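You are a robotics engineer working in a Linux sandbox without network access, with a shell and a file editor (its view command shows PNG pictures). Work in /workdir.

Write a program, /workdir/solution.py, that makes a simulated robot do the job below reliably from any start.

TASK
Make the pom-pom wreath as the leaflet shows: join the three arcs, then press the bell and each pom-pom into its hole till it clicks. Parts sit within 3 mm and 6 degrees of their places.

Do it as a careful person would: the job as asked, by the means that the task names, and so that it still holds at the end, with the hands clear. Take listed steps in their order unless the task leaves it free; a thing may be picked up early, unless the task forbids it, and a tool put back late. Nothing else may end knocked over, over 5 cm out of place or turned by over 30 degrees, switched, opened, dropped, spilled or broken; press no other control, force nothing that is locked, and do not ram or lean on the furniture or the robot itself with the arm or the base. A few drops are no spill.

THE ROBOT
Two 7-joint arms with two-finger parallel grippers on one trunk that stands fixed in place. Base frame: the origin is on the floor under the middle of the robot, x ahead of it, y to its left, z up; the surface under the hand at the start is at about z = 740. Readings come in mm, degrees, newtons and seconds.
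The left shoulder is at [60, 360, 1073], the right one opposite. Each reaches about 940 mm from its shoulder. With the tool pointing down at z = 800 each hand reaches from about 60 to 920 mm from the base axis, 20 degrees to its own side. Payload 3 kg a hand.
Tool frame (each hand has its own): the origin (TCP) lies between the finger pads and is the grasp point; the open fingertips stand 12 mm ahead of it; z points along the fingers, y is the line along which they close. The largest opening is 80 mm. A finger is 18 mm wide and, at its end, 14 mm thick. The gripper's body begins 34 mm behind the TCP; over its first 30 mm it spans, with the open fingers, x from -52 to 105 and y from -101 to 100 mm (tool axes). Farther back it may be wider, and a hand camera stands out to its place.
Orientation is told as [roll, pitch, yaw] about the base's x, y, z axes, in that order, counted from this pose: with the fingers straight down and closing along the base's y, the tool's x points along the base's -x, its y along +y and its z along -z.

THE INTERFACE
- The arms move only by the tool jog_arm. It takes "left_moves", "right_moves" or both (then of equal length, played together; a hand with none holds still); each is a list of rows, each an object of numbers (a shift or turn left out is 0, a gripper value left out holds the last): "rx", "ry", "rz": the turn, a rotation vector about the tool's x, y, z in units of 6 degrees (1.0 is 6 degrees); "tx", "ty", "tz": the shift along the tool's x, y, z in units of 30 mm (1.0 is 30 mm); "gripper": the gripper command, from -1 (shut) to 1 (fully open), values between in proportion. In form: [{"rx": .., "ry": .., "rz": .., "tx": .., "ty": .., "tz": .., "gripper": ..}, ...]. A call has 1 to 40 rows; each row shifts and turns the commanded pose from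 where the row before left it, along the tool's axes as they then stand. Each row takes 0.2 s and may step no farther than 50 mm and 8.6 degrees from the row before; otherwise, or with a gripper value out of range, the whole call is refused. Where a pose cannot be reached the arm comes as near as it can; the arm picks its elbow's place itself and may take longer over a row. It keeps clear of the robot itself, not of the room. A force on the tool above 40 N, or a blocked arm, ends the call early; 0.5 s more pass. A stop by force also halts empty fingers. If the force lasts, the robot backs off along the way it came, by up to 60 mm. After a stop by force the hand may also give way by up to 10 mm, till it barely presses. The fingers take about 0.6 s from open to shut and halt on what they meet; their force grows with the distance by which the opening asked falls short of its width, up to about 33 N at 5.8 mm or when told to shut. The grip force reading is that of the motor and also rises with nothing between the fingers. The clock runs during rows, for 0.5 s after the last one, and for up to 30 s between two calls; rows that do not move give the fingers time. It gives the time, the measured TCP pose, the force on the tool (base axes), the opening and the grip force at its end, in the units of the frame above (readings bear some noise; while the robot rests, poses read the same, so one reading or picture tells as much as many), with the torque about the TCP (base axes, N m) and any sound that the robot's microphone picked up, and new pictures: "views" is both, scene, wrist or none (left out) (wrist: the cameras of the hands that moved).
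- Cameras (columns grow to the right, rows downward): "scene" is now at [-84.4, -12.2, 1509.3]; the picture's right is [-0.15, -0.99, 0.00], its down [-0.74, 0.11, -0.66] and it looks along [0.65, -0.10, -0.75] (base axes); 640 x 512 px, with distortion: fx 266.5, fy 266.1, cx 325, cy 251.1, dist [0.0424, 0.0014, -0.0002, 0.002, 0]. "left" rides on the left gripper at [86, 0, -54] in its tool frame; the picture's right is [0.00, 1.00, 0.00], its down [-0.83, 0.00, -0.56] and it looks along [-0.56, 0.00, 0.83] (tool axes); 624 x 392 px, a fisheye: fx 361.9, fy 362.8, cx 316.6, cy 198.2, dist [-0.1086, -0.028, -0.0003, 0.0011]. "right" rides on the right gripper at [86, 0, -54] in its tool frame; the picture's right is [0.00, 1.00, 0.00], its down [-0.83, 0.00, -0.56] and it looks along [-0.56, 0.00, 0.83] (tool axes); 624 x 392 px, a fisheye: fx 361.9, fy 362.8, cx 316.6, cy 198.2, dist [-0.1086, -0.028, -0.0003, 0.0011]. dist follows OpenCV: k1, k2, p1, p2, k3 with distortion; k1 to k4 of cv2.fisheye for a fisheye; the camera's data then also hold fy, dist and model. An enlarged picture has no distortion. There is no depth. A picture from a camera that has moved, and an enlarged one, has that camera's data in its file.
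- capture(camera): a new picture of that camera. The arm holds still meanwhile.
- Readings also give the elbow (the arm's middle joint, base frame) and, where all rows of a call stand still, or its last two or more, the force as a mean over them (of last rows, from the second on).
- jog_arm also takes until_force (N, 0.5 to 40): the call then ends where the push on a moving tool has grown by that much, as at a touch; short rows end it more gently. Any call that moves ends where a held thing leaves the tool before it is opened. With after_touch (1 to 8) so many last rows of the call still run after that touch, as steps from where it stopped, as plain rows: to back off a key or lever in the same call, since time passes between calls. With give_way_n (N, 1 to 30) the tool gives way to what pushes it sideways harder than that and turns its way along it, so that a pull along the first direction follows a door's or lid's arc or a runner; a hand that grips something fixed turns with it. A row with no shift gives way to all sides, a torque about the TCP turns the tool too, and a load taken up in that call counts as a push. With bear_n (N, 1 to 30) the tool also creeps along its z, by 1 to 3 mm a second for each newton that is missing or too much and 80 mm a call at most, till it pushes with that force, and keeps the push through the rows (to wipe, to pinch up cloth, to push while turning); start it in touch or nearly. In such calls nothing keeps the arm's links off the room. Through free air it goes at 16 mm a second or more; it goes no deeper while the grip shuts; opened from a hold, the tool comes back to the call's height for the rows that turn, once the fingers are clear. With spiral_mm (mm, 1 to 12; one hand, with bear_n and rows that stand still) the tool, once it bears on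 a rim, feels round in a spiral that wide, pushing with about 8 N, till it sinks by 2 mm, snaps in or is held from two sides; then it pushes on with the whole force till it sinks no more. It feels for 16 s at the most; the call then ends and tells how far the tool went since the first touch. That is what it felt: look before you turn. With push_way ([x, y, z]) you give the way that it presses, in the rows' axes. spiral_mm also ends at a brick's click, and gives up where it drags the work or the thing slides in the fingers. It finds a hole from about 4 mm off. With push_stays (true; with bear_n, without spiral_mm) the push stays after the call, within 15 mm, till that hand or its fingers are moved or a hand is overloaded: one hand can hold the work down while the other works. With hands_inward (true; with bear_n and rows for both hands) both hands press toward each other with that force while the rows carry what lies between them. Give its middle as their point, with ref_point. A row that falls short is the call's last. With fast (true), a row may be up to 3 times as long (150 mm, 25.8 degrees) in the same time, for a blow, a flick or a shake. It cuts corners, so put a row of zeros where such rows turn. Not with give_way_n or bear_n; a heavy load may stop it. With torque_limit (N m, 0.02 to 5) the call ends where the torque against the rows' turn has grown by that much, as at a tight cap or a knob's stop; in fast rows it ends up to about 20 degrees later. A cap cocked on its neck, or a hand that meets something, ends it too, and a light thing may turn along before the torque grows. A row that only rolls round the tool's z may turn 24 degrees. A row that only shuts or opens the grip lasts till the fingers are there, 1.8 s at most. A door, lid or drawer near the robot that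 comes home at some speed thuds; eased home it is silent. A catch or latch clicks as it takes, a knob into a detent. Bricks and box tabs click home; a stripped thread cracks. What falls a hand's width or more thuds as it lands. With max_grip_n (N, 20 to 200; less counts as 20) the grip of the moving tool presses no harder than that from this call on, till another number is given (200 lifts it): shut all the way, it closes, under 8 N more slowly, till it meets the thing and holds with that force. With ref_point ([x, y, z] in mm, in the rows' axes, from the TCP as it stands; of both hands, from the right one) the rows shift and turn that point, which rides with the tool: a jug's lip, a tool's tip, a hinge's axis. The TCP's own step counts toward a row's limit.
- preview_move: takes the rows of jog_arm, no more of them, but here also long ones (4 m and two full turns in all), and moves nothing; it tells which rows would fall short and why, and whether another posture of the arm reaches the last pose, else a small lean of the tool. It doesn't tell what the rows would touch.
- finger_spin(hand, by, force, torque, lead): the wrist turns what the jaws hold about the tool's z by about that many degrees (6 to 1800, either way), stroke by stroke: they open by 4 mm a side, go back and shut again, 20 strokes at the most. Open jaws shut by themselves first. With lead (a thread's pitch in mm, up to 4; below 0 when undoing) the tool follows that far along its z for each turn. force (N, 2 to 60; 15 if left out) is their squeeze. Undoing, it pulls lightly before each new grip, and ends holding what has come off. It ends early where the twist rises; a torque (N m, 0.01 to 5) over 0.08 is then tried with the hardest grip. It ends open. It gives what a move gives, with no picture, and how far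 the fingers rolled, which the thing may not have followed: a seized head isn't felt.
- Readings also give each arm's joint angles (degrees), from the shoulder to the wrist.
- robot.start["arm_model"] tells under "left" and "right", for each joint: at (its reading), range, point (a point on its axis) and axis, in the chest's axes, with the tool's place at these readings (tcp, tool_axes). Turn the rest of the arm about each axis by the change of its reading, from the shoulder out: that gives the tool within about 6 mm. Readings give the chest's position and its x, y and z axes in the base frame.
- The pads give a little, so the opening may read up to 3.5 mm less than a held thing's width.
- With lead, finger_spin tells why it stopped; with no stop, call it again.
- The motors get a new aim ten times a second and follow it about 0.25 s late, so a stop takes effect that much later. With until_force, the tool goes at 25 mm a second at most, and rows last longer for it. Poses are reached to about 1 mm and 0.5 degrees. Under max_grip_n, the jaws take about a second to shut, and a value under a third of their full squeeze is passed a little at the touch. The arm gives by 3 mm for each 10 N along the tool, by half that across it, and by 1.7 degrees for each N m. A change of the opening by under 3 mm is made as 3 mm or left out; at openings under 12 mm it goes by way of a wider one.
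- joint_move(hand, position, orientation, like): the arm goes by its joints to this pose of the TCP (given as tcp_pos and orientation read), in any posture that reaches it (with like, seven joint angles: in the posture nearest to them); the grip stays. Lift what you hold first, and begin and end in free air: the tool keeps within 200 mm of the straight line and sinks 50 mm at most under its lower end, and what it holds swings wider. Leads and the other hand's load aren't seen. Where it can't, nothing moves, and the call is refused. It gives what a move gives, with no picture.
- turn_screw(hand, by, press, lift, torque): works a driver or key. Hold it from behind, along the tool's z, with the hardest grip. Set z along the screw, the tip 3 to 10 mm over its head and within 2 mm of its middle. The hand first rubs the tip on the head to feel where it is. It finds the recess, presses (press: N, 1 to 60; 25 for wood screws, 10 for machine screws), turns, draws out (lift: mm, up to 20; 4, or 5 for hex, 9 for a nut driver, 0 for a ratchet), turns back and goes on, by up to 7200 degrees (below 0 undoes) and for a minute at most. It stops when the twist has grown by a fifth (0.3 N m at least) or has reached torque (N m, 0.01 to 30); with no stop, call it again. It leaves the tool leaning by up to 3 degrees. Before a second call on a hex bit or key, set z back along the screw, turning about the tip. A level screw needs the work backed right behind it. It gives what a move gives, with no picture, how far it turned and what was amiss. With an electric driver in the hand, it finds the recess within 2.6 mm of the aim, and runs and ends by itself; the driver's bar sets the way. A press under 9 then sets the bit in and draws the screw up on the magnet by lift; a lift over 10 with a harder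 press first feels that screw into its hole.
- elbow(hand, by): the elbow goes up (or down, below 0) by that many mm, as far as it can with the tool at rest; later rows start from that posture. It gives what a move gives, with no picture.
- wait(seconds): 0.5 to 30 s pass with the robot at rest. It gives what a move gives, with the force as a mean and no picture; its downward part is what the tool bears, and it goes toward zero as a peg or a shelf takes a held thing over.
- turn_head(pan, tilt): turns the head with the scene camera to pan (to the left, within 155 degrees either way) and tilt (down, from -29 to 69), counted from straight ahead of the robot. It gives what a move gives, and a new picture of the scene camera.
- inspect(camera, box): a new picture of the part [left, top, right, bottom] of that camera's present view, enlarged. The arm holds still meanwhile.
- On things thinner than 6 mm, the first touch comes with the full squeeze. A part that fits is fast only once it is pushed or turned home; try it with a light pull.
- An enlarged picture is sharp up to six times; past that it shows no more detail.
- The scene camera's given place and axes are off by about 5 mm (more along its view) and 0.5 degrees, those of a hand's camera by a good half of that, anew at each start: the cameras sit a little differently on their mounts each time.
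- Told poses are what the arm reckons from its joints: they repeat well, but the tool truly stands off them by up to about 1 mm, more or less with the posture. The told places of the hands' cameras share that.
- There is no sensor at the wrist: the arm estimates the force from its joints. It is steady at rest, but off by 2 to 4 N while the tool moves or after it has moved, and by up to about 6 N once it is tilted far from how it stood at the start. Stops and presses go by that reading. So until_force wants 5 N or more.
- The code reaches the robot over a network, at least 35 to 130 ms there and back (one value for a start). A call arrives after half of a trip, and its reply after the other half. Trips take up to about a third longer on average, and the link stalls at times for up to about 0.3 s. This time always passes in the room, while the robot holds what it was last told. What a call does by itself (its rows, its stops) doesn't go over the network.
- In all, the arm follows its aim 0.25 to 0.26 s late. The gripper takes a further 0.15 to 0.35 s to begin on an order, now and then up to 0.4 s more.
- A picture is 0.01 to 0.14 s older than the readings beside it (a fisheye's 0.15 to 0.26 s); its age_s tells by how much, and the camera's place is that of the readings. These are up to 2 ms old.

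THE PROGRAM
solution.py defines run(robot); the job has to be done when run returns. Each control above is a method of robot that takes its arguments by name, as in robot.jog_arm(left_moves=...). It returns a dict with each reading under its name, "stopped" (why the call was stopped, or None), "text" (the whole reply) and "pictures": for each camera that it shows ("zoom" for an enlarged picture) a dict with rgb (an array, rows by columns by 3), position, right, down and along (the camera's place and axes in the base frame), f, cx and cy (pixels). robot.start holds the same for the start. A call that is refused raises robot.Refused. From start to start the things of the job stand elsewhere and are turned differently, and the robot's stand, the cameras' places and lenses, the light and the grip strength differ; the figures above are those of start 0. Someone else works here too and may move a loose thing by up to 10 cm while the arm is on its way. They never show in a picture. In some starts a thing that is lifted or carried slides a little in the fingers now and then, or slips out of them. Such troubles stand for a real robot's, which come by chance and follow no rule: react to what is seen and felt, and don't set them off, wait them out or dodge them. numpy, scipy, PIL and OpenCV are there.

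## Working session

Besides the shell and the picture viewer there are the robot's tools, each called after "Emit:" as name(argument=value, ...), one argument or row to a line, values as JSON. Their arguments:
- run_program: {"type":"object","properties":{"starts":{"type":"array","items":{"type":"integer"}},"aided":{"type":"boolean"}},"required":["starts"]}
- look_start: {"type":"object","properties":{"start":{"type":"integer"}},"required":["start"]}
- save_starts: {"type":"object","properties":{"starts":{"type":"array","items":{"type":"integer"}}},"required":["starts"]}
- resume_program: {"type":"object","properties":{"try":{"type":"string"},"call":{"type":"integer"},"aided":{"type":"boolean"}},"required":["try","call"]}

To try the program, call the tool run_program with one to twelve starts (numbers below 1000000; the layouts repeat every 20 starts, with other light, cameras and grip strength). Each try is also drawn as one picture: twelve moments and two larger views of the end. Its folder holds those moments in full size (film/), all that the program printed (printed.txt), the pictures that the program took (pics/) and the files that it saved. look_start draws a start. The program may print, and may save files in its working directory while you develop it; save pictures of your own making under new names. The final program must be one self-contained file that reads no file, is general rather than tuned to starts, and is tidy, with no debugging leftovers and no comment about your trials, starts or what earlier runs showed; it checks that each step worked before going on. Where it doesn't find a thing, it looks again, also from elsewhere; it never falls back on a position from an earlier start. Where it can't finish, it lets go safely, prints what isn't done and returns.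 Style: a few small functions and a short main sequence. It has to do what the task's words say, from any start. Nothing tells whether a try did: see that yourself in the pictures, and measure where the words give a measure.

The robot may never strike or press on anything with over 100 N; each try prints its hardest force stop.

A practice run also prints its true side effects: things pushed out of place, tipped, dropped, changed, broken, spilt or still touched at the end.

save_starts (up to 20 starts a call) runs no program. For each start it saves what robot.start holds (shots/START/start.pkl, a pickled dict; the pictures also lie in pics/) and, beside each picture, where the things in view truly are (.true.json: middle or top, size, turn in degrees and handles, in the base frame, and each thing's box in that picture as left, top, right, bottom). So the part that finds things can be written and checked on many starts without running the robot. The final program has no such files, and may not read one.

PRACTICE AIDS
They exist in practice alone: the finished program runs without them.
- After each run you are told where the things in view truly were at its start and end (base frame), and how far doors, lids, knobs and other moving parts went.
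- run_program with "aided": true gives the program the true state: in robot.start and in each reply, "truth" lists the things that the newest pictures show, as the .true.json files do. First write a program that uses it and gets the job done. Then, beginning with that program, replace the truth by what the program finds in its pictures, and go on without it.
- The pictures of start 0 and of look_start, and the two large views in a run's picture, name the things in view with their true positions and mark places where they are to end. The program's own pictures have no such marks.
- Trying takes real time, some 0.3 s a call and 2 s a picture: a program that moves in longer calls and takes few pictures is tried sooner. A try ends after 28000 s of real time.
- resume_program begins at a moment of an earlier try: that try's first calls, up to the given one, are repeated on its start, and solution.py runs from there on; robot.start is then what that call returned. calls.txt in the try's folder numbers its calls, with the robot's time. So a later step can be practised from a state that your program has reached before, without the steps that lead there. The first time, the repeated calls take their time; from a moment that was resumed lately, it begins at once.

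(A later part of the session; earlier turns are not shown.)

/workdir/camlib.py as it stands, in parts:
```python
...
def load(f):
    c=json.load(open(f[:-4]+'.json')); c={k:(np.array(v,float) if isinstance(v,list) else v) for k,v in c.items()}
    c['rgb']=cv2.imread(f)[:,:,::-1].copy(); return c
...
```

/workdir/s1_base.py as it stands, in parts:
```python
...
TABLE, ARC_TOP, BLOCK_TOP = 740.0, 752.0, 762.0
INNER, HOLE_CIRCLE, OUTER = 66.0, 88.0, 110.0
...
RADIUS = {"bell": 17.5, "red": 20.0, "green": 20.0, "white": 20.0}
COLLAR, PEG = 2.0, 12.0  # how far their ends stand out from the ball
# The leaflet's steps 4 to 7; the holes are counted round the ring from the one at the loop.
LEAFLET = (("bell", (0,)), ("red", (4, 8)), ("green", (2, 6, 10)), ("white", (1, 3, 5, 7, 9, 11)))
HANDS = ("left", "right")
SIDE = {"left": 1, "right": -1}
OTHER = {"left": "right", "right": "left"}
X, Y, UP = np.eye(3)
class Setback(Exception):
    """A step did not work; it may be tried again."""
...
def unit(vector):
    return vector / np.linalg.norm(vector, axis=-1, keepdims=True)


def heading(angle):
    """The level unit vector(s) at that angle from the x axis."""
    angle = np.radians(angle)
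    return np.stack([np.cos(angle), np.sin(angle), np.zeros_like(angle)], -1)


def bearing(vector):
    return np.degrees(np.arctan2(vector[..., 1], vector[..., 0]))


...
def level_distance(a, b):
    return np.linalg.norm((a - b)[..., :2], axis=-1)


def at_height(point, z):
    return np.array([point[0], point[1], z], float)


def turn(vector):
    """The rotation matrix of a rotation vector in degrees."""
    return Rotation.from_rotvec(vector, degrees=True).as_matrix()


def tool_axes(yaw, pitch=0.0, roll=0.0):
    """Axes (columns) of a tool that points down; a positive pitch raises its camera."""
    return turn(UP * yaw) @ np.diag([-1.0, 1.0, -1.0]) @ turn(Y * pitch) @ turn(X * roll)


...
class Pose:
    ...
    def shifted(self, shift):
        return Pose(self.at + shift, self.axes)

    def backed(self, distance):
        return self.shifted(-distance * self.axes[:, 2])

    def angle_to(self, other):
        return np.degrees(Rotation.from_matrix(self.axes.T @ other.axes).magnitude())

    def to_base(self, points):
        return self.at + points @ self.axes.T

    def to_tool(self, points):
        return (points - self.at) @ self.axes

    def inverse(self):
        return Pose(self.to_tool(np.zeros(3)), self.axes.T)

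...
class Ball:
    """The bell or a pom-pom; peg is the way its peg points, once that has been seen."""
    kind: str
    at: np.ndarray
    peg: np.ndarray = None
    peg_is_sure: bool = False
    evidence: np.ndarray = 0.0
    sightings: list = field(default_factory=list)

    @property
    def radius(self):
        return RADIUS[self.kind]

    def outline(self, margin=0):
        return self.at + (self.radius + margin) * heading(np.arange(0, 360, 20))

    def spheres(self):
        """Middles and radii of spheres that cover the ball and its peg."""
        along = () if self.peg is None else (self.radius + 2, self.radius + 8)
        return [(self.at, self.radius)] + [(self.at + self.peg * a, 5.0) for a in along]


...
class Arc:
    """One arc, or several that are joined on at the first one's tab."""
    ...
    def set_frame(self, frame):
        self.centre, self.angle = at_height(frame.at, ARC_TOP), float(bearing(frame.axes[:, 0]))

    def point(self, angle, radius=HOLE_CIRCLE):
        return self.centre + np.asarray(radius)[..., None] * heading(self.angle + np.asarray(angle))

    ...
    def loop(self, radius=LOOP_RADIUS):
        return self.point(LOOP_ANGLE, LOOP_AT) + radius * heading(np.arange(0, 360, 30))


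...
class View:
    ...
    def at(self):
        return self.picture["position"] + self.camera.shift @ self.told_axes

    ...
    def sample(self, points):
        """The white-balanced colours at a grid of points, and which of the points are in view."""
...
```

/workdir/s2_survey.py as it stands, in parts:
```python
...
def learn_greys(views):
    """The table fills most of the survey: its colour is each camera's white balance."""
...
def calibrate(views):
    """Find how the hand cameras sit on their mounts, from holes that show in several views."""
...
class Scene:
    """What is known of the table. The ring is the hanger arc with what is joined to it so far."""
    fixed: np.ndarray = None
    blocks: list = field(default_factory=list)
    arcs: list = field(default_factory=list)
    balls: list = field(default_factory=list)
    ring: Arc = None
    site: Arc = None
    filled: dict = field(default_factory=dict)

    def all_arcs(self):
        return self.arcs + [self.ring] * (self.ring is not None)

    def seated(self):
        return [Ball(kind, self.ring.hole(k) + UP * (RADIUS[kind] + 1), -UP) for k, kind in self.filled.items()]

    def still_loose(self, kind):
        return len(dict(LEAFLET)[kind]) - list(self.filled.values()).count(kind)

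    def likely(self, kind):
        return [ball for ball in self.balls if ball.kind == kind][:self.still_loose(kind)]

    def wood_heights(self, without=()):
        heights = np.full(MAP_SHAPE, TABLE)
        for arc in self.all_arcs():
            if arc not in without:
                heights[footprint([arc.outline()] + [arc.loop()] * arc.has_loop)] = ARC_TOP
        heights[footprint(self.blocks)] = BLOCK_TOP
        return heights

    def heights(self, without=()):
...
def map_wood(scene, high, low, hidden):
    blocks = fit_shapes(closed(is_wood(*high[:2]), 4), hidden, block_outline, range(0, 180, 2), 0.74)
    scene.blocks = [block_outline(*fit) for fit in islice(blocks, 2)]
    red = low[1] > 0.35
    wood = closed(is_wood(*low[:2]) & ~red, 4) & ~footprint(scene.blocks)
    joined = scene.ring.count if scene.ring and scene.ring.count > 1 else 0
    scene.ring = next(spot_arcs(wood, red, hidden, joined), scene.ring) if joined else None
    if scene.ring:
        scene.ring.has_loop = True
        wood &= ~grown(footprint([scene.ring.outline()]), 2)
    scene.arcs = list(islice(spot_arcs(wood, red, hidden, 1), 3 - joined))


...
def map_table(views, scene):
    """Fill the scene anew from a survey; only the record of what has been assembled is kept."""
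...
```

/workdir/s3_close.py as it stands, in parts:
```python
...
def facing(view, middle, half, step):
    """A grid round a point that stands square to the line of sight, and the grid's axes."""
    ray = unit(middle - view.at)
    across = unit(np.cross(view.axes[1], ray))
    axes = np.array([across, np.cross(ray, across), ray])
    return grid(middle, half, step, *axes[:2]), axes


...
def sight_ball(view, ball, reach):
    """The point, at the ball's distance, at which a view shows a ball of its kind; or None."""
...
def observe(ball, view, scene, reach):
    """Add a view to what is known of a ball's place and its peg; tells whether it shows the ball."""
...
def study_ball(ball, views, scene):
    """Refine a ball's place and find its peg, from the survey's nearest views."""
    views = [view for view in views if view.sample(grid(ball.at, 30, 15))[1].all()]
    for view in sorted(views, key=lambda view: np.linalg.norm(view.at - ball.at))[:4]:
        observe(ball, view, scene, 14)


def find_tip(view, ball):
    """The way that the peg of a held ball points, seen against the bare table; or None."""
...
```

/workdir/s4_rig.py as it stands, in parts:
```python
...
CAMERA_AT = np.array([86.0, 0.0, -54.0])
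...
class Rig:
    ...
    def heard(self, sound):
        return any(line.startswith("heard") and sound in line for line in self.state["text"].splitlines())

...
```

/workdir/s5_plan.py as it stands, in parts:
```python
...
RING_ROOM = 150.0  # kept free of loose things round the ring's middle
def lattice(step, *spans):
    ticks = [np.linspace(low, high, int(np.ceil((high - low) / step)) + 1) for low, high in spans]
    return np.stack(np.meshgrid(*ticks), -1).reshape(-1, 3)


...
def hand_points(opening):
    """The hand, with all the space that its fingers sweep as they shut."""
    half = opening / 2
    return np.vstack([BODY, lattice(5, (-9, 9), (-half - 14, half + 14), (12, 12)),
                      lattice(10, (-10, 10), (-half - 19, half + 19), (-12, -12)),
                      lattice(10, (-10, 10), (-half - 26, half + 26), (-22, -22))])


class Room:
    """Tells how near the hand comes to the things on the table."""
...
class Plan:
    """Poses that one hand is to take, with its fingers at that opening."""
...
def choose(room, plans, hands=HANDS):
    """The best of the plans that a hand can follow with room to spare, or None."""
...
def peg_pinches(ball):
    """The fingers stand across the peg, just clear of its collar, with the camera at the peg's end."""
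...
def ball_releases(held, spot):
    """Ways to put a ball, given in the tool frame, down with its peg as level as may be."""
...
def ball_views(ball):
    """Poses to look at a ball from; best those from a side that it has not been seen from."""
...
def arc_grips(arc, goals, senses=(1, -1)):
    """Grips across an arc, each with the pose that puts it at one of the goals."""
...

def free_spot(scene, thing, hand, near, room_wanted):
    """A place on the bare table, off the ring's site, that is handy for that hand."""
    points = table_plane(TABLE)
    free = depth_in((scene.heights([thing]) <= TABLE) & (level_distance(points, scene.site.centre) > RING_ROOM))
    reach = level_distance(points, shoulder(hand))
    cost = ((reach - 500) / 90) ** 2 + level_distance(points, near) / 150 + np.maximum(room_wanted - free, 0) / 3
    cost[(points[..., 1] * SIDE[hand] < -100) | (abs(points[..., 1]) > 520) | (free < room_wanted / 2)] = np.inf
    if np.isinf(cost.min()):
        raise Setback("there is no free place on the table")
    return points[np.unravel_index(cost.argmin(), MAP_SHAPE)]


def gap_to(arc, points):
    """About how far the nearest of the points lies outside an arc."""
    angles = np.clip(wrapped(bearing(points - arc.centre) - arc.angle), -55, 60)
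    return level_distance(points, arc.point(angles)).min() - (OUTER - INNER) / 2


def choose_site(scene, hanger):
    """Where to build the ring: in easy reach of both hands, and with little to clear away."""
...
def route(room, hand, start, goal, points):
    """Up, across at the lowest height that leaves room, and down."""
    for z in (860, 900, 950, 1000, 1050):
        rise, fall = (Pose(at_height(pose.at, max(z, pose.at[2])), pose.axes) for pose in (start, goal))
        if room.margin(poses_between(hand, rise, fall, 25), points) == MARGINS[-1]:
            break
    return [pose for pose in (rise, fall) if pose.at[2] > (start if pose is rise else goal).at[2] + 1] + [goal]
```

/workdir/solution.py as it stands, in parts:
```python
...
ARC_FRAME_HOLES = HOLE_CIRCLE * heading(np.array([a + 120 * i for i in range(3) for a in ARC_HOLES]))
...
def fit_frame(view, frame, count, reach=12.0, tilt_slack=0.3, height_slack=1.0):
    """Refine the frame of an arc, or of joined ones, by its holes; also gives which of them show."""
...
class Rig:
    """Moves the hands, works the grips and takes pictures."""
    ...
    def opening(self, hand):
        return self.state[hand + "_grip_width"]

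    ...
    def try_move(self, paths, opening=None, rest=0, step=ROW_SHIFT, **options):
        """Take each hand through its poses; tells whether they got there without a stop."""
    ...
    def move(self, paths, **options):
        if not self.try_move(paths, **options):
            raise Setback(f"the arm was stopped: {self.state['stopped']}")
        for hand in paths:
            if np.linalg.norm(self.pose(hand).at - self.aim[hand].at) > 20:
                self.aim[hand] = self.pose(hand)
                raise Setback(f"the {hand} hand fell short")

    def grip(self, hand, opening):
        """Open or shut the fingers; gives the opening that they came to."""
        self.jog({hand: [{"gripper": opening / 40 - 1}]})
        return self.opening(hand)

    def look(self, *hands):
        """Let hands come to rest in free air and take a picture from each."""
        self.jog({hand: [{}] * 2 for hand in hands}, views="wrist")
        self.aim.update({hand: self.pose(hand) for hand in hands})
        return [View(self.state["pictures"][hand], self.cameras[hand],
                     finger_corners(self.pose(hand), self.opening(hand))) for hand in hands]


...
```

```bash
cd /workdir && python3 - <<'E'
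s=open('s1_base.py').read()
s=s.replace('''    def outline(self, margin=0):''','''    @property
    def tip(self):
        return self.at + self.peg * (self.radius + PEG)

    def moved_by(self, pose):
        return Ball(self.kind, pose.to_base(self.at), pose.axes @ self.peg, self.peg_is_sure)

    def outline(self, margin=0):''')
s=s.replace('''    peg: np.ndarray = None
''','''    peg: np.ndarray = field(default_factory=lambda: np.zeros(3))
''')
s=s.replace('''        along = () if self.peg is None else (self.radius + 2, self.radius + 8)
        return [(self.at, self.radius)] + [(self.at + self.peg * a, 5.0) for a in along]''','''        return [(self.at, self.radius)] + [(self.at + self.peg * (self.radius + out), 5.0) for out in (2, 8)]''')
open('s1_base.py','w').write(s)
s=open('s5_plan.py').read()
s+='''

def insertions(held, ring, k):
    """Poses that seat a held ball in a hole, with the fingers shutting about along the ring's radius."""
    hole = ring.hole(k)
    for side, twist in product((90, -90), (0, 12, -12)):
        axes = tool_axes(bearing(hole - ring.centre) + side + twist)
        peg = axes @ held.peg
        axes = turn(unit(np.cross(UP, peg) + 1e-9) * np.degrees(np.arccos(-peg[2]))) @ axes
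        yield Plan(abs(twist) / 6, [Pose(hole - UP * (PEG - COLLAR + 1) - axes @ held.tip, axes)], 2 * held.radius + 10)
'''
open('s5_plan.py','w').write(s)
E
cat > s6_skills.py <<'E'


# ---------------------------------------------------------------- moving the hands and the things

SURVEY_POSES = ((450, 420, 0, 15), (700, 420, 0, 8), (700, 110, 0, 8), (450, 110, 0, 15),
                (560, 170, -90, 15), (560, 200, -180, 0))  # x, y, yaw and pitch of the left hand
SURVEY_ORDER = {"left": (0, 1, 2, 3, 4, 5), "right": (3, 2, 1, 0, 4, 5)}
MEETING_POINT, MEETING_LEAN = np.array([520.0, 0.0, 905.0]), 49.5
PEG_LEAN = 2 * MEETING_LEAN - 90  # toward the taker's camera, which so sees the tip past the ball


def meeting_axes(hand):
    return tool_axes(-90 * SIDE[hand], -MEETING_LEAN)


def parked(hand):
    return Pose(np.array([470.0, 400.0 * SIDE[hand], 1020.0]), meeting_axes(hand))


def go(rig, scene, hand, goal, opening=None):
    """Travel over the things on the table, with what the hand holds."""
    points = np.vstack([hand_points(80)] + [rig.load[hand]] * (rig.load[hand] is not None))
    path = route(Room(scene), hand, rig.aim[hand], goal, points)
    rig.move({hand: path}, opening=None if opening is None else {hand: opening})


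def park(rig, scene, hand):
    if np.linalg.norm(rig.aim[hand].at - parked(hand).at) > 25:
        go(rig, scene, hand, parked(hand))


def travel(rig, scene, hand, goal, opening=None):
    """Like go, once the other hand is out of the way."""
    park(rig, scene, OTHER[hand])
    go(rig, scene, hand, goal, opening)


def survey(rig, scene, sway):
    """Look over the whole table with both hands and map it; sway shifts the viewpoints."""
    views = []
    for step in range(len(SURVEY_POSES)):
        paths = {}
        for hand in HANDS:
            x, y, yaw, pitch = SURVEY_POSES[SURVEY_ORDER[hand][step]]
            paths[hand] = [Pose(np.array([x, y * SIDE[hand], 1040.0]) + sway, tool_axes(yaw * SIDE[hand], pitch))]
        rig.move(paths, opening=dict.fromkeys(HANDS, 0))
        views += rig.look(*HANDS)
    rig.move({hand: [parked(hand)] for hand in HANDS})
    if scene.fixed is None:
        learn_greys(views)
        calibrate(views)
    map_table(views, scene)
    for ball in scene.balls:
        study_ball(ball, views, scene)


def look_at_ball(rig, scene, ball, hand, pose, opening):
    travel(rig, scene, hand, pose, opening)
    if not observe(ball, *rig.look(hand), scene, 30):
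        scene.doubted.append(ball)
        raise Setback(f"the {NAME[ball.kind]} is not where it was seen")


def look_at_arc(rig, scene, arc, hand, pose, opening):
    travel(rig, scene, hand, pose, opening)
    frame, shown = fit_frame(*rig.look(hand), arc.frame, arc.count)
    if len(shown) < 3:
        raise Setback("an arc is not where it was seen")
    arc.set_frame(frame)


def close_in(rig, scene, thing, plans):
    """Hover over the best of the plans and look again, till the look bears it out; None if none does."""
    for _ in range(3):
        plan = choose(Room(scene, [thing]), plans(thing))
        if plan is None:
            return None
        first = plan.poses[0]
        if isinstance(thing, Ball):
            look_at_ball(rig, scene, thing, plan.hand, Pose(thing.at, first.axes).backed(80), plan.opening)
        else:
            look_at_arc(rig, scene, thing, plan.hand, first.backed(100), plan.opening)
        alike = [other for other in plans(thing) if other.poses[0].angle_to(first) < 32]
        if plan := choose(Room(scene, [thing]), alike, [plan.hand]):
            return plan
    return None


def grasp(rig, plan, thing, width):
    """Go down to the plan's first pose, shut the fingers on a part of that width, and lift it."""
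    hand, pose = plan.hand, plan.poses[0]
    rig.move({hand: [pose.backed(36)]}, opening={hand: plan.opening})
    rig.move({hand: [pose]}, step=5, until_force=12)
    came_to = rig.grip(hand, 0)
    if abs(came_to - width) > 3:
        rig.grip(hand, max(plan.opening, came_to + 8))
        raise Setback(f"the fingers shut to {came_to:.0f} mm, not to {width:.0f}")
    pose = rig.pose(hand)
    rig.load[hand] = pose.to_tool(thing.outline() - 20 * UP)
    rig.move({hand: [rig.aim[hand].backed(12), rig.aim[hand].backed(12).shifted(30 * UP)]}, step=10)
    return pose


def let_go(rig, hand, opening):
    rig.grip(hand, opening)
    rig.load[hand] = None
    rig.move({hand: [rig.aim[hand].backed(40)]}, step=14)


def put_down(rig, scene, hand, pose, opening):
    """Lower what the hand holds to that pose, or till it touches, and let go."""
    travel(rig, scene, hand, pose.shifted(22 * UP))
    rig.try_move({hand: [pose]}, step=4, until_force=7)
    let_go(rig, hand, opening)


def lay_ball_aside(rig, scene, ball):
    """Take a ball to a free place and lay it there with its peg level."""
    plan = close_in(rig, scene, ball, ball_grips)
    if plan is None:
        raise Setback(f"there is no room to take hold of a {NAME[ball.kind]}")
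    hand = plan.hand
    spot = free_spot(scene, [ball], hand, ball.at, 65)
    held = ball.moved_by(plan.poses[0].inverse())
    release = choose(Room(scene, [ball]), ball_releases(held, spot), [hand])
    if release is None:
        raise Setback("there is no room to put a ball down")
    grasp(rig, plan, ball, 2 * ball.radius - 1)
    put_down(rig, scene, hand, release.poses[0], release.opening)
    vars(ball).update(vars(held.moved_by(release.poses[0])))


def clear_balls(rig, scene, in_the_way):
    for ball in [ball for ball in scene.balls if in_the_way(ball) and not scene.is_doubted(ball)]:
        lay_ball_aside(rig, scene, ball)


def lift_arc(rig, scene, arc, goals, senses=(1, -1)):
    """Free an arc of balls and lift it, so that it can be put at one of the goals."""
    for gap in (3, 25, 55):
        clear_balls(rig, scene, lambda ball: min(gap_to(arc, at[None]) - r for at, r in ball.spheres()) < gap)
        if plan := close_in(rig, scene, arc, lambda arc: arc_grips(arc, goals, senses)):
            return plan, grasp(rig, plan, arc, OUTER - INNER).inverse() @ arc.frame
    raise Setback("there is no room to take hold of an arc")


def carry_arc(rig, scene, arc, goals):
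    plan, held = lift_arc(rig, scene, arc, goals)
    put_down(rig, scene, plan.hand, plan.poses[1].shifted(-0.5 * UP), 62)
    arc.set_frame(plan.poses[1] @ held)
    look_at_arc(rig, scene, arc, plan.hand, plan.poses[1].backed(100), 62)


def clear_arcs(rig, scene, place, but):
    """Move the loose arcs that lie on a place."""
    for arc in [arc for arc in scene.arcs if arc is not but and gap_to(place, arc.outline()) < 12]:
        spot = free_spot(scene, [], "left" if arc.point(0)[1] > 0 else "right", arc.point(0), 115)
        carry_arc(rig, scene, arc, [Arc(at_height(spot, ARC_TOP) - 70 * heading(a), a) for a in range(0, 360, 45)])


def clear_site(rig, scene):
    clear_balls(rig, scene, lambda ball: level_distance(ball.at, scene.site.centre) < RING_ROOM + 10)


# ---------------------------------------------------------------- the ring

def lay_hanger(rig, scene):
    """Step 1: the arc with the loop goes where there is room for the whole ring."""
    if len(scene.arcs) < 3:
        raise Setback("not all three arcs are in sight")
    hangers = [arc for arc in scene.arcs if arc.has_loop]
    scene.site = choose_site(scene, (hangers or scene.arcs)[0])
    if len(hangers) != 1:
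        loops = np.vstack([arc.loop() for arc in scene.arcs])
        clear_balls(rig, scene, lambda ball: level_distance(ball.at, loops).min() < 35)
        raise Setback("it is not clear which arc has the loop")
    hanger = hangers[0]
    clear_site(rig, scene)
    if level_distance(hanger.outline(), scene.site.outline()).max() > 1:
        clear_arcs(rig, scene, scene.site, hanger)
        carry_arc(rig, scene, hanger, [scene.site])
    scene.arcs.remove(hanger)
    scene.ring = scene.site = hanger


def align_arc(rig, scene, hand, held):
    """See the held arc and the ring in one picture; gives the pose that joins them."""
    ring = scene.ring
    pose = ring.next_arc().frame @ held.inverse()
    travel(rig, scene, hand, pose.shifted(45 * UP + 50 * pose.axes[:, 0]))
    view, = rig.look(hand)
    frame, shown = fit_frame(view, rig.pose(hand) @ held, 1, tilt_slack=1.5, height_slack=2.0)
    ring_frame, ring_shown = fit_frame(view, ring.frame, ring.count)
    if len(shown) < 2 or len(ring_shown) < 2:
        raise Setback("the arcs' holes do not show where they should")
    ring.set_frame(ring_frame)
    return Pose(ring_frame.at, ring_frame.axes @ turn(UP * 120 * ring.count)) @ frame.inverse() @ rig.pose(hand)


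def join_arc(rig, scene):
    """Steps 2 and 3: an arc's socket is lowered over the ring's tab."""
    if not scene.arcs:
        raise Setback("no loose arc is in sight")
    ring, place = scene.ring, scene.ring.next_arc()
    arc = min(scene.arcs, key=lambda arc: gap_to(place, arc.outline()))
    clear_site(rig, scene)
    clear_arcs(rig, scene, place, arc)
    plan, held = lift_arc(rig, scene, arc, [place], senses=(1,))
    hand = plan.hand
    pose = align_arc(rig, scene, hand, held)
    rig.move({hand: [pose.shifted(26 * UP), pose.shifted(17 * UP)]}, step=15)
    rig.try_move({hand: [pose.shifted(-2 * UP)]}, step=2, until_force=7)
    if rig.pose(hand).at[2] > pose.at[2] + 3:
        raise Setback("the arc caught on the joint")
    let_go(rig, hand, 62)
    rig.move({hand: [pose.backed(110).shifted(30 * pose.axes[:, 0])]})
    frame, shown = fit_frame(*rig.look(hand), ring.frame, ring.count + 1, reach=8)
    if min(np.sum(shown // 4 == ring.count), np.sum(shown // 4 < ring.count)) < 2:
        raise Setback("the arc does not sit in the ring")
    scene.arcs.remove(arc)
    ring.set_frame(frame)
    ring.count += 1


# ---------------------------------------------------------------- the bell and the pom-poms

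def find_peg(rig, scene, ball):
    """Look at a ball from more sides, if it is not clear which way its peg points."""
    for _ in range(3):
        if not ball.peg_is_sure and (plan := choose(Room(scene), ball_views(ball))):
            look_at_ball(rig, scene, ball, plan.hand, plan.poses[0], plan.opening)


def pinch_peg(rig, scene, ball):
    """Pick a ball up by its peg; gives the hand and the ball in its tool frame."""
    for _ in range(4):
        find_peg(rig, scene, ball)
        if plan := close_in(rig, scene, ball, peg_pinches):
            held = ball.moved_by(grasp(rig, plan, ball, PEG_WIDTH).inverse())
            scene.balls.remove(ball)
            peg = unit(held.peg * [1, 0, 1])
            return plan.hand, replace(held, at=held.at * [1, 0, 1], peg=peg)
        lay_ball_aside(rig, scene, ball)
    raise Setback(f"the peg of a {NAME[ball.kind]} cannot be reached")


def hand_over(rig, scene, giver, held):
    """The other hand takes the ball from behind, along its peg; gives the ball in its tool frame."""
    taker = OTHER[giver]
    axes = meeting_axes(giver) @ turn(Y * np.degrees(np.arcsin(held.peg[2])))
    travel(rig, scene, giver, Pose(MEETING_POINT - axes @ held.at, axes))
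    rig.move({taker: [Pose(MEETING_POINT, meeting_axes(taker)).backed(75)]}, opening={taker: 66})
    view, = rig.look(taker)
    ball = held.moved_by(rig.pose(giver))
    seen = sight_ball(view, ball, 12)
    pose = Pose(ball.at if seen is None else seen, meeting_axes(taker))
    rig.move({taker: [pose.backed(30), pose]}, step=15)
    if abs(rig.grip(taker, 0) - 2 * ball.radius + 1) > 3:
        rig.grip(taker, 66)
        raise Setback(f"the other hand did not get hold of the {NAME[ball.kind]}")
    rig.load[taker] = lattice(64, *[(-32, 32)] * 3)
    let_go(rig, giver, 26)
    rig.move({giver: [rig.aim[giver].backed(40), parked(giver)]})
    return taker, Ball(ball.kind, np.zeros(3), turn(Y * PEG_LEAN) @ UP, True)


def seat_pose(scene, hand, held, k, like=None):
    plans = [plan for plan in insertions(held, scene.ring, k) if like is None or plan.poses[0].angle_to(like) < 60]
    plan = choose(Room(scene), plans, [hand])
    if plan is None:
        raise Setback("there is no room over the hole")
    return plan.poses[0]


def measure_peg(rig, scene, hand, held, axes):
    """Look at the held ball's peg against the bare table inside the ring."""
    sight = unit(axes @ (held.tip - CAMERA_AT))
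    tip = at_height(scene.ring.centre, TABLE) + sight * 85 / sight[2]
    travel(rig, scene, hand, Pose(tip - axes @ held.tip, axes))
    view, = rig.look(hand)
    ball = find_tip(view, held.moved_by(rig.pose(hand)))
    if ball is None:
        raise Setback("the peg does not show")
    return ball.moved_by(rig.pose(hand).inverse())


def find_hole(rig, scene, hand, pose, k):
    rig.move({hand: [pose.shifted(65 * UP - 35 * pose.axes[:, 0])]})
    frame, shown = fit_frame(*rig.look(hand), scene.ring.frame, 3)
    if not len(shown) or level_distance(frame.to_base(ARC_FRAME_HOLES[shown]), scene.ring.hole(k)).min() > 15:
        raise Setback("the hole is not where it should be")
    scene.ring.set_frame(frame)


def press(rig, hand, pose):
    """Lower the peg; if it finds the hole, press till it clicks. Tells whether it found the hole."""
    rig.move({hand: [pose.shifted(32 * UP), pose.shifted(17 * UP)]}, step=15)
    rig.try_move({hand: [pose.shifted(UP)]}, step=2, until_force=8)
    if rig.pose(hand).at[2] > pose.at[2] + 7.5:
        return False
    for depth in (4, 7, 10):
        if rig.heard("snap"):
            break
        rig.try_move({hand: [pose.shifted(-depth * UP)]}, step=1.5, until_force=30)
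    if not rig.heard("snap"):
        raise Setback("the peg does not click")
    rig.move({hand: [rig.pose(hand)]})
    return True


def fit_ball(rig, scene, kind, k):
    """Steps 4 to 7: fetch a ball of that kind and press it into hole k."""
    clear_site(rig, scene)
    balls = scene.likely(kind)
    if not balls:
        raise Setback(f"no loose {NAME[kind]} is in sight")
    ball = min(balls, key=lambda ball: (choose(Room(scene, [ball]), peg_pinches(ball)) is None, not ball.peg_is_sure))
    hand, held = hand_over(rig, scene, *pinch_peg(rig, scene, ball))
    pose = seat_pose(scene, hand, held, k)
    for _ in range(4):
        held = measure_peg(rig, scene, hand, held, pose.axes)
        find_hole(rig, scene, hand, seat_pose(scene, hand, held, k, pose), k)
        pose = seat_pose(scene, hand, held, k, pose)
        if press(rig, hand, pose):
            scene.filled[k] = kind
            return let_go(rig, hand, 2 * held.radius + 10)
        touched = held.moved_by(rig.pose(hand))
        sight = unit(held.tip - CAMERA_AT)
        held.at = held.at + sight * (ARC_TOP - touched.tip[2]) / (pose.axes @ sight)[2]
        rig.move({hand: [rig.aim[hand].shifted(30 * UP)]}, step=10)
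    raise Setback("the peg does not find the hole")
E
cat > s7_main.py <<'E'


# ---------------------------------------------------------------- the job

MOST_ROUNDS = 14


def open_holes(scene):
    return [(kind, k) for kind, holes in LEAFLET for k in holes if k not in scene.filled]


def assemble(rig, scene):
    """Carry on with the leaflet's steps from wherever the work stands."""
    if scene.ring is None:
        lay_hanger(rig, scene)
    while scene.ring.count < 3:
        join_arc(rig, scene)
    for kind, k in open_holes(scene):
        fit_ball(rig, scene, kind, k)


def stand_clear(rig, scene):
    """Draw the hands back, lay down whatever they still hold, and park them."""
    if scene.fixed is None:
        return
    for hand in HANDS:
        if rig.opening(hand) < 2.5:
            rig.load[hand] = None
        if rig.pose(hand).at[2] < 950:
            rig.try_move({hand: [rig.aim[hand].backed(50)]}, step=15)
    for hand in sorted(HANDS, key=lambda hand: rig.load[hand] is not None):
        if rig.load[hand] is not None:
            spot = free_spot(scene, [], hand, rig.pose(hand).at, abs(rig.load[hand]).max() + 25)
            pose = Pose(at_height(spot, TABLE + 14), tool_axes(-45 * SIDE[hand]))
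            put_down(rig, scene, hand, pose.shifted(UP * 0), 70)
        park(rig, scene, hand)


def run(robot):
    rig, scene = Rig(robot), Scene()
    for round_number in range(MOST_ROUNDS):
        try:
            stand_clear(rig, scene)
            survey(rig, scene, 35 * heading(140.0 * round_number) * (round_number > 0))
            assemble(rig, scene)
            break
        except Setback as setback:
            print(f"Setback: {setback}.")
    stand_clear(rig, scene)
    print("Done." if not open_holes(scene) else f"Not done: {open_holes(scene)}")
E
python3 - <<'E'
s=open('/workdir/s1_base.py').read()
s=s.replace('''COLLAR, PEG = 2.0, 12.0  # how far their ends stand out from the ball
''','''NAME = {"bell": "bell", "red": "red pom-pom", "green": "green pom-pom", "white": "white pom-pom"}
COLLAR, PEG = 2.0, 12.0  # how far their ends stand out from the ball
PEG_WIDTH = 5.0
''')
s=s.replace('''    def point(self, angle, radius=HOLE_CIRCLE):''','''    def next_arc(self):
        return Arc(self.centre, self.angle + 120 * self.count)

    def point(self, angle, radius=HOLE_CIRCLE):''')
open('/workdir/s1_base.py','w').write(s)
s=open('/workdir/s2_survey.py').read()
s=s.replace('''    filled: dict = field(default_factory=dict)
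''','''    filled: dict = field(default_factory=dict)
    doubted: list = field(default_factory=list)

    def is_doubted(self, ball):
        """Whether a close look has found nothing where the survey shows this ball."""
        return any(other.kind == ball.kind and level_distance(other.at, ball.at) < 10 for other in self.doubted)
''')
s=s.replace('''        return [ball for ball in self.balls if ball.kind == kind][:self.still_loose(kind)]''','''        return sorted((ball for ball in self.balls if ball.kind == kind), key=self.is_doubted)[:self.still_loose(kind)]''')
s=s.replace('''        scene.ring.has_loop = True
''','''        scene.ring.has_loop, scene.site = True, scene.ring
''')
open('/workdir/s2_survey.py','w').write(s)
s=open('/workdir/s5_plan.py').read()
s=s.replace('def free_spot(scene, thing, hand','def free_spot(scene, without, hand').replace('scene.heights([thing]) <= TABLE','scene.heights(without) <= TABLE')
open('/workdir/s5_plan.py','w').write(s)
E
cat > devlog.py <<'E'


# ================= DEV ONLY =================
import pickle, time, traceback, os
np.set_printoptions(precision=1, suppress=True, linewidth=200)
LOG = open('log.txt', 'w'); TILES = []; G = {}
def L(*a):
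    print('%6.1f c%d' % (G['rig'].state['time_s'], G.get('calls', 0)), *a, file=LOG, flush=True)
def tile(view, b, text, half=42, step=0.6):
    P, ax = facing(view, b.at, half, step); rgb, seen = view.sample(P); im = np.ascontiguousarray(np.clip(rgb*np.where(seen,1,.75)[...,None], 0, 255).astype(np.uint8)); n = len(im)//2; D = np.linalg.norm(b.at-view.at)
    for a in range(0,360,20): cv2.ellipse(im, (n*16, n*16), (int(b.radius/step*16),)*2,0,a,a+6, (0, 0, 255), 1, cv2.LINE_AA, 4)
    m = b.peg*(b.radius+12)@ax.T; m = m[:2]*D/(D+m[2])/step
    cv2.circle(im, (int(round(n+m[1])), int(round(n+m[0]))), 1, (0, 160, 0) if b.peg_is_sure else (255, 0, 255), -1)
    cv2.putText(im, text, (2, 11), 0, .38, (255, 255, 0), 1); cv2.putText(im, '%.0f' % G['rig'].state['time_s'], (2, 136), 0, .38, (255, 255, 0), 1)
    TILES.append(im)
def save_tiles():
    if TILES:
        T = TILES+[TILES[0]*0]*(-len(TILES) % 10)
        cv2.imwrite('tiles.png', np.vstack([np.hstack(T[i:i+10]) for i in range(0, len(T), 10)])[..., ::-1])
def wrap(name, after=None, before=None):
    f = globals()[name]
    def g(*a, **k):
        if before: before(*a, **k)
        G['in'] = G.get('in', []) + [name]
        try: r = f(*a, **k)
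        finally: G['in'] = G['in'][:-1]
        if after: after(r, *a, **k)
        return r
    globals()[name] = g
def eul(p): return Rotation.from_matrix(p.axes@tool_axes(0).T).as_euler('xyz', degrees=True)
def el(b): return np.degrees(np.arcsin(b.peg[2]))
def dump(tag, *things):
    pickle.dump(plain(things), open('d_%s_%04d.pkl' % (tag, G['rig'].state['time_s']), 'wb'))
def plain(x):
    if isinstance(x, View): return ('View', dict(x.picture), plain(x.camera), x.clear)
    if isinstance(x, (Ball, Arc, Pose, Scene, Camera)): return (type(x).__name__, {k: plain(v) for k, v in vars(x).items()})
    if isinstance(x, (list, tuple)): return [plain(v) for v in x]
    if isinstance(x, dict): return {k: plain(v) for k, v in x.items()}
    return x
def b_obs(ball, view, scene, reach):
    G['was'] = ball.at.copy(), ball.peg.copy()
    if reach > 20: G['pre'] = plain((ball, view, scene.wood_heights().astype(np.uint16)))
def a_obs(r, ball, view, scene, reach):
    if reach > 20:
        L('  observe', ball.kind, r, ball.at, 'moved', ball.at-G['was'][0], 'peg %.0f el %.0f' % (bearing(ball.peg), el(ball)), 'turned %.0f' % np.degrees(np.arccos(np.clip(ball.peg@G['was'][1], -1, 1))), ball.peg_is_sure, '%.0f' % np.max(ball.evidence))
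        tile(view, ball, 'obs el%.0f z%.0f' % (el(ball), ball.at[2]) if r else 'NOT SEEN')
        if not r or not ball.peg_is_sure: pickle.dump(G['pre'], open('d_obs_%04d.pkl' % G['rig'].state['time_s'], 'wb'))
wrap('observe', a_obs, b_obs)
def a_sight(r, view, ball, reach):
    if G['in'][-1] == 'hand_over':
        L('  taker sees', None if r is None else (r-ball.at)); tile(view, ball if r is None else replace(ball, at=r), 'take' if r is not None else 'take NONE'); dump('take', view, ball)
wrap('sight_ball', a_sight)
def a_tip(r, view, ball):
    h = [h for h in HANDS if G['rig'].cameras[h] is view.camera][0]; inv = G['rig'].pose(h).inverse(); dump('tip', view, ball, G['rig'].pose(h))
    if r is None: L('  tip NONE'); tile(view, ball, 'tip NONE'); return
    q = r.moved_by(inv); L('  tip', h, 'ball', q.at, 'lean %.1f %.1f' % tuple(np.degrees(np.arcsin(q.peg[:2]))), 'tip', q.tip); tile(view, r, 'tip')
wrap('find_tip', a_tip)
def a_fit(r, view, frame, count, *a, **k):
    f, shown = r; hs = ARC_FRAME_HOLES[:4*count]; m = hs[shown].mean(0) if len(shown) else hs.mean(0)
    L('  fit', G['in'][-1], count, shown, 'moved', f.to_base(m)-frame.to_base(m), Rotation.from_matrix(f.axes@frame.axes.T).as_rotvec(degrees=True))
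    if 'find_hole' not in G['in']: dump('fit', view, frame, count)
wrap('fit_frame', a_fit)
wrap('grasp', lambda r, rig, plan, thing, width: L('  grasped', plan.hand, r.at, eul(r), 'err', r.at-plan.poses[0].at, 'w', rig.opening(plan.hand), 'cost %.0f' % plan.cost))
def a_survey(r, rig, scene, sway):
    L('survey', [(np.round(a.centre[:2]).tolist(), round(float(a.angle)), a.count, a.has_loop) for a in scene.all_arcs()], ' '.join('%s%d,%d%s' % (b.kind[0], *b.at[:2], '' if b.peg_is_sure else '?') for b in scene.balls))
    dump('scene', scene, [rig.cameras[h] for h in HANDS])
wrap('survey', a_survey)
wrap('choose_site', lambda r, *a: L('site', r.centre, r.angle))
for n in ('lay_hanger', 'join_arc', 'hand_over', 'stand_clear', 'carry_arc', 'find_hole', 'align_arc', 'look_at_arc'):
    wrap(n, before=(lambda *a, n=n, **k: L(n)) if n in ('lay_hanger', 'join_arc', 'stand_clear', 'carry_arc') else None)
wrap('fit_ball', before=lambda rig, scene, kind, k: (L('fit_ball', kind, k), dump('state', scene, [rig.cameras[h] for h in HANDS]), save_tiles()))
wrap('lay_ball_aside', before=lambda rig, scene, b: L(' aside', b.kind, b.at, 'el %.0f' % el(b), b.peg_is_sure))
def b_press(rig, hand, pose): G['seat'] = pose; G['hand'] = hand
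wrap('press', lambda r, rig, hand, pose: (L('  press', r), G.__setitem__('miss', G.get('miss', 0)+(not r))), b_press)
_jog = Rig.jog
def jog(self, rows, **o):
    G['calls'] = G.get('calls', 0)+1
    r = _jog(self, rows, **o); s = self.state
    extra = [l[:150] for l in s['text'].split('\n') if not l.startswith(('left_', 'right_', 'chest', 'head', 'time_s')) and 'joints allow' not in l and l.strip() and 'picture' not in l]
    h = list(rows)[0]; where = G['in'][-1] if G.get('in') else ''
    if extra or s['stopped'] or (where in ('press', 'join_arc') and 'until_force' in o):
        L('   jog', where, h, (self.pose(h).at-G['seat'].at) if where == 'press' else self.pose(h).at, eul(self.pose(h)) if where != 'press' else '', 'F', s[h+'_ft_force'], 'w', s[h+'_grip_width'], extra or s['stopped'] or '')
    J = G.setdefault('joints', []); J.append([s['time_s']]+list(s['left_joint angles'])+list(s['right_joint angles'])+list(s['left_elbow'])+list(s['right_elbow']))
    return r
Rig.jog = jog
_init = Rig.__init__
def init(self, robot): _init(self, robot); G['rig'] = self
Rig.__init__ = init
_sb = Setback.__init__
def sbinit(self, *a):
    _sb(self, *a); L('SETBACK', *a, G.get('in')); G['nsb'] = G.get('nsb', 0)+1
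    if G['nsb'] > int(DEV_MAX_SETBACKS): raise SystemError('too many setbacks: %s' % a)
Setback.__init__ = sbinit
_run = run
def run(robot):
    try: _run(robot)
    except Exception:
        L(traceback.format_exc()); print(traceback.format_exc()[-400:])
    finally:
        save_tiles(); np.save('joints.npy', np.array(G.get('joints', []))); print('time', G['rig'].state['time_s'], 'misses', G.get('miss', 0))
E
cat > build.sh <<'E'
#!/bin/sh
# build.sh            -> final program
# build.sh N [exp.py] -> program with dev logging, stops after N setbacks
if [ -n "$1" ]; then (cat s[1-7]_*.py; echo "DEV_MAX_SETBACKS = $1"; [ -n "$2" ] && cat $2; cat devlog.py) > solution.py; else cat s[1-7]_*.py > solution.py; fi
python3 -m py_compile solution.py && wc -l solution.py
E
./build.sh 0; python3 -m pyflakes solution.py 2>&1 | head
```

```text
1506 solution.py
python3.13: No module named pyflakes
```

Emit:
run_program(
  starts=[25,27,26],
)

```text
start 25: the program ran to its end; ended at 136 s after 60 calls; force stops 0; side effects: wreath arc1 is still touched; picture: runs/018_start25/film.png
truly, at the start (base frame, mm): hanger arc middle [666.0, -111.0, 746.0], turned -74.0 degrees; wreath arc middle [553.0, 12.0, 746.0], turned 3.0 degrees; wreath arc middle [571.0, -285.0, 746.0], turned -173.0 degrees; big white pom-pom middle [761.0, 78.0, 757.0], turned 123.0 degrees; wreath bell middle [703.0, -426.0, 760.0], turned -22.0 degrees; big white pom-pom middle [551.0, -76.0, 757.0], turned 44.0 degrees; big green pom-pom middle [740.0, -480.0, 760.0], turned -11.0 degrees; big white pom-pom middle [446.0, -365.0, 760.0], turned -142.0 degrees; big red pom-pom middle [541.0, 261.0, 760.0], turned 157.0 degrees; big white pom-pom middle [666.0, 257.0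, 760.0], turned 28.0 degrees; big green pom-pom middle [469.0, 66.0, 760.0], turned -168.0 degrees; big white pom-pom middle [632.0, -569.0, 757.0], turned 37.0 degrees; big red pom-pom middle [544.0, -551.0, 760.0], turned -144.0 degrees; big white pom-pom middle [744.0, -323.0, 760.0], turned -42.0 degrees; big green pom-pom middle [750.0, 31.0, 760.0], turned -141.0 degrees; pom-pom block middle [595.0, -420.0, 751.0], turned -90.0 degrees
truly, at the end (base frame, mm): hanger arc middle [342.0, -58.0, 746.0], turned 59.0 degrees; wreath arc middle [471.0, -65.0, 751.0], turned -61.0 degrees; wreath arc middle [408.0, -168.0, 746.0], turned 179.0 degrees; big white pom-pom middle [761.0, 78.0, 757.0], turned 123.0 degrees; wreath bell middle [703.0, -426.0, 760.0], turned -22.0 degrees; big white pom-pom middle [408.0, 132.0, 757.0], turned -15.0 degrees; big green pom-pom middle [740.0, -480.0, 760.0], turned -11.0 degrees; big white pom-pom middle [446.0, -365.0, 760.0], turned -142.0 degrees; big red pom-pom middle [541.0, 261.0, 760.0], turned 157.0 degrees; big white pom-pom middle [666.0, 257.0, 760.0], turned 28.0 degrees; big green pom-pom middle [469.0, 66.0, 760.0], turned -168.0 degrees; big white pom-pom middle [632.0, -569.0, 757.0], turned 37.0 degrees; big red pom-pom middle [544.0, -551.0, 760.0], turned -144.0 degrees; big white pom-pom middle [744.0, -323.0, 760.0], turned -42.0 degrees; big green pom-pom middle [750.0, 31.0, 760.0], turned -141.0 degrees; pom-pom block middle [579.0, 156.0, 751.0], turned -89.0 degrees
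line 1238, in join_arc
    raise Setback("the arc caught on the joint")
          ~~~~~~~^^^^^^^^^^^^^^^^^^^^^^^^^^^^^^^
  File "solution.py", line 1498, in sbinit
    if G['nsb'] > int(DEV_MAX_SETBACKS): raise SystemError('too many setbacks: %s' % a)
                                         ^^^^^^^^^^^^^^^^^^^^^^^^^^^^^^^^^^^^^^^^^^^^^^
SystemError: too many setbacks: the arc caught on the joint

time 136.3 misses 0

start 27: the program ran to its end; ended at 146 s after 66 calls; force stops 0; side effects: wreath arc2 is still touched; picture: runs/018_start27/film.png
truly, at the start (base frame, mm): hanger arc middle [692.0, 148.0, 746.0], turned -74.0 degrees; wreath arc middle [511.0, 142.0, 746.0], turned 74.0 degrees; wreath arc middle [583.0, -27.0, 746.0], turned -179.0 degrees; big white pom-pom middle [645.0, 337.0, 760.0], turned 44.0 degrees; wreath bell middle [741.0, -239.0, 758.0], turned 141.0 degrees; big white pom-pom middle [739.0, 173.0, 757.0], turned 29.0 degrees; big green pom-pom middle [566.0, -278.0, 760.0], turned 61.0 degrees; big white pom-pom middle [605.0, -78.0, 764.0], turned -88.0 degrees; big red pom-pom middle [590.0, 507.0, 760.0], turned -30.0 degrees; big white pom-pom middle [694.0, 258.0, 760.0], turned 154.0 degrees; big green pom-pom middle [619.0, 193.0, 763.0], turned -23.0 degrees; big white pom-pom middle [444.0, -196.0, 760.0], turned -4.0 degrees; big red pom-pom middle [485.0, -283.0, 760.0], turned 161.0 degrees; big white pom-pom middle [744.0, -81.0, 760.0], turned 94.0 degrees; big green pom-pom middle [457.0, 467.0, 760.0], turned -6.0 degrees; turned post middle [583.0, -377.0, 825.0], turned -90.0 degrees
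truly, at the end (base frame, mm): hanger arc middle [342.0, 57.0, 746.0], turned 59.0 degrees; wreath arc middle [511.0, 142.0, 746.0], turned 74.0 degrees; wreath arc middle [407.0, -47.0, 753.0], turned 177.0 degrees; big white pom-pom middle [645.0, 337.0, 760.0], turned 44.0 degrees; wreath bell middle [741.0, -239.0, 758.0], turned 141.0 degrees; big white pom-pom middle [502.0, 269.0, 757.0], turned -56.0 degrees; big green pom-pom middle [566.0, -278.0, 760.0], turned 61.0 degrees; big white pom-pom middle [421.0, -329.0, 760.0], turned -140.0 degrees; big red pom-pom middle [590.0, 507.0, 760.0], turned -30.0 degrees; big white pom-pom middle [694.0, 258.0, 760.0], turned 154.0 degrees; big green pom-pom middle [593.0, 125.0, 760.0], turned 161.0 degrees; big white pom-pom middle [444.0, -196.0, 760.0], turned -4.0 degrees; big red pom-pom middle [485.0, -283.0, 760.0], turned 161.0 degrees; big white pom-pom middle [744.0, -81.0, 760.0], turned 94.0 degrees; big green pom-pom middle [457.0, 467.0, 760.0], turned -6.0 degrees; pom-pom block middle [595.0, -170.0, 751.0], turned -90.0 degrees
line 1238, in join_arc
    raise Setback("the arc caught on the joint")
          ~~~~~~~^^^^^^^^^^^^^^^^^^^^^^^^^^^^^^^
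  File "solution.py", line 1498, in sbinit
    if G['nsb'] > int(DEV_MAX_SETBACKS): raise SystemError('too many setbacks: %s' % a)
                                         ^^^^^^^^^^^^^^^^^^^^^^^^^^^^^^^^^^^^^^^^^^^^^^
SystemError: too many setbacks: the arc caught on the joint

time 145.8 misses 0

start 26: the program ran to its end; ended at 26 s after 13 calls; force stops 0; side effects: none; picture: runs/018_start26/film.png
truly, at the start (base frame, mm): hanger arc middle [637.0, -77.0, 746.0], turned -164.0 degrees; wreath arc middle [622.0, 76.0, 746.0], turned 0.0 degrees; wreath arc middle [584.0, -226.0, 746.0], turned -178.0 degrees; big white pom-pom middle [442.0, 277.0, 760.0], turned 136.0 degrees; wreath bell middle [663.0, -292.0, 754.0], turned 44.0 degrees; big white pom-pom middle [746.0, 115.0, 760.0], turned -77.0 degrees; big green pom-pom middle [460.0, -241.0, 760.0], turned -134.0 degrees; big white pom-pom middle [467.0, -361.0, 760.0], turned 176.0 degrees; big red pom-pom middle [523.0, 318.0, 760.0], turned -171.0 degrees; big white pom-pom middle [759.0, 240.0, 760.0], turned 144.0 degrees; big green pom-pom middle [680.0, 53.0, 772.0], turned 109.0 degrees; big white pom-pom middle [657.0, -484.0, 760.0], turned -173.0 degrees; big red pom-pom middle [738.0, -271.0, 760.0], turned 107.0 degrees; big white pom-pom middle [734.0, -459.0, 760.0], turned 156.0 degrees; big green pom-pom middle [469.0, -101.0, 760.0], turned 27.0 degrees; pom-pom block middle [595.0, 210.0, 751.0], turned -90.0 degrees
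truly, at the end (base frame, mm): hanger arc middle [637.0, -77.0, 746.0], turned -164.0 degrees; wreath arc middle [622.0, 76.0, 746.0], turned 0.0 degrees; wreath arc middle [584.0, -226.0, 746.0], turned -178.0 degrees; big white pom-pom middle [442.0, 277.0, 760.0], turned 136.0 degrees; wreath bell middle [663.0, -292.0, 754.0], turned 44.0 degrees; big white pom-pom middle [746.0, 115.0, 760.0], turned -77.0 degrees; big green pom-pom middle [460.0, -241.0, 760.0], turned -134.0 degrees; big white pom-pom middle [467.0, -361.0, 760.0], turned 176.0 degrees; big red pom-pom middle [523.0, 318.0, 760.0], turned -171.0 degrees; big white pom-pom middle [759.0, 240.0, 760.0], turned 144.0 degrees; big green pom-pom middle [680.0, 53.0, 772.0], turned 109.0 degrees; big white pom-pom middle [657.0, -484.0, 760.0], turned -173.0 degrees; big red pom-pom middle [738.0, -271.0, 760.0], turned 107.0 degrees; big white pom-pom middle [734.0, -459.0, 760.0], turned 156.0 degrees; big green pom-pom middle [469.0, -101.0, 760.0], turned 27.0 degrees; tall fir tree middle [490.0, 570.0, 798.0], turned -90.0 degrees
lay_hanger
    raise Setback("not all three arcs are in sight")
          ~~~~~~~^^^^^^^^^^^^^^^^^^^^^^^^^^^^^^^^^^^
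  File "solution.py", line 1498, in sbinit
    if G['nsb'] > int(DEV_MAX_SETBACKS): raise SystemError('too many setbacks: %s' % a)
                                         ^^^^^^^^^^^^^^^^^^^^^^^^^^^^^^^^^^^^^^^^^^^^^^
SystemError: too many setbacks: not all three arcs are in sight

time 25.5 misses 0
```

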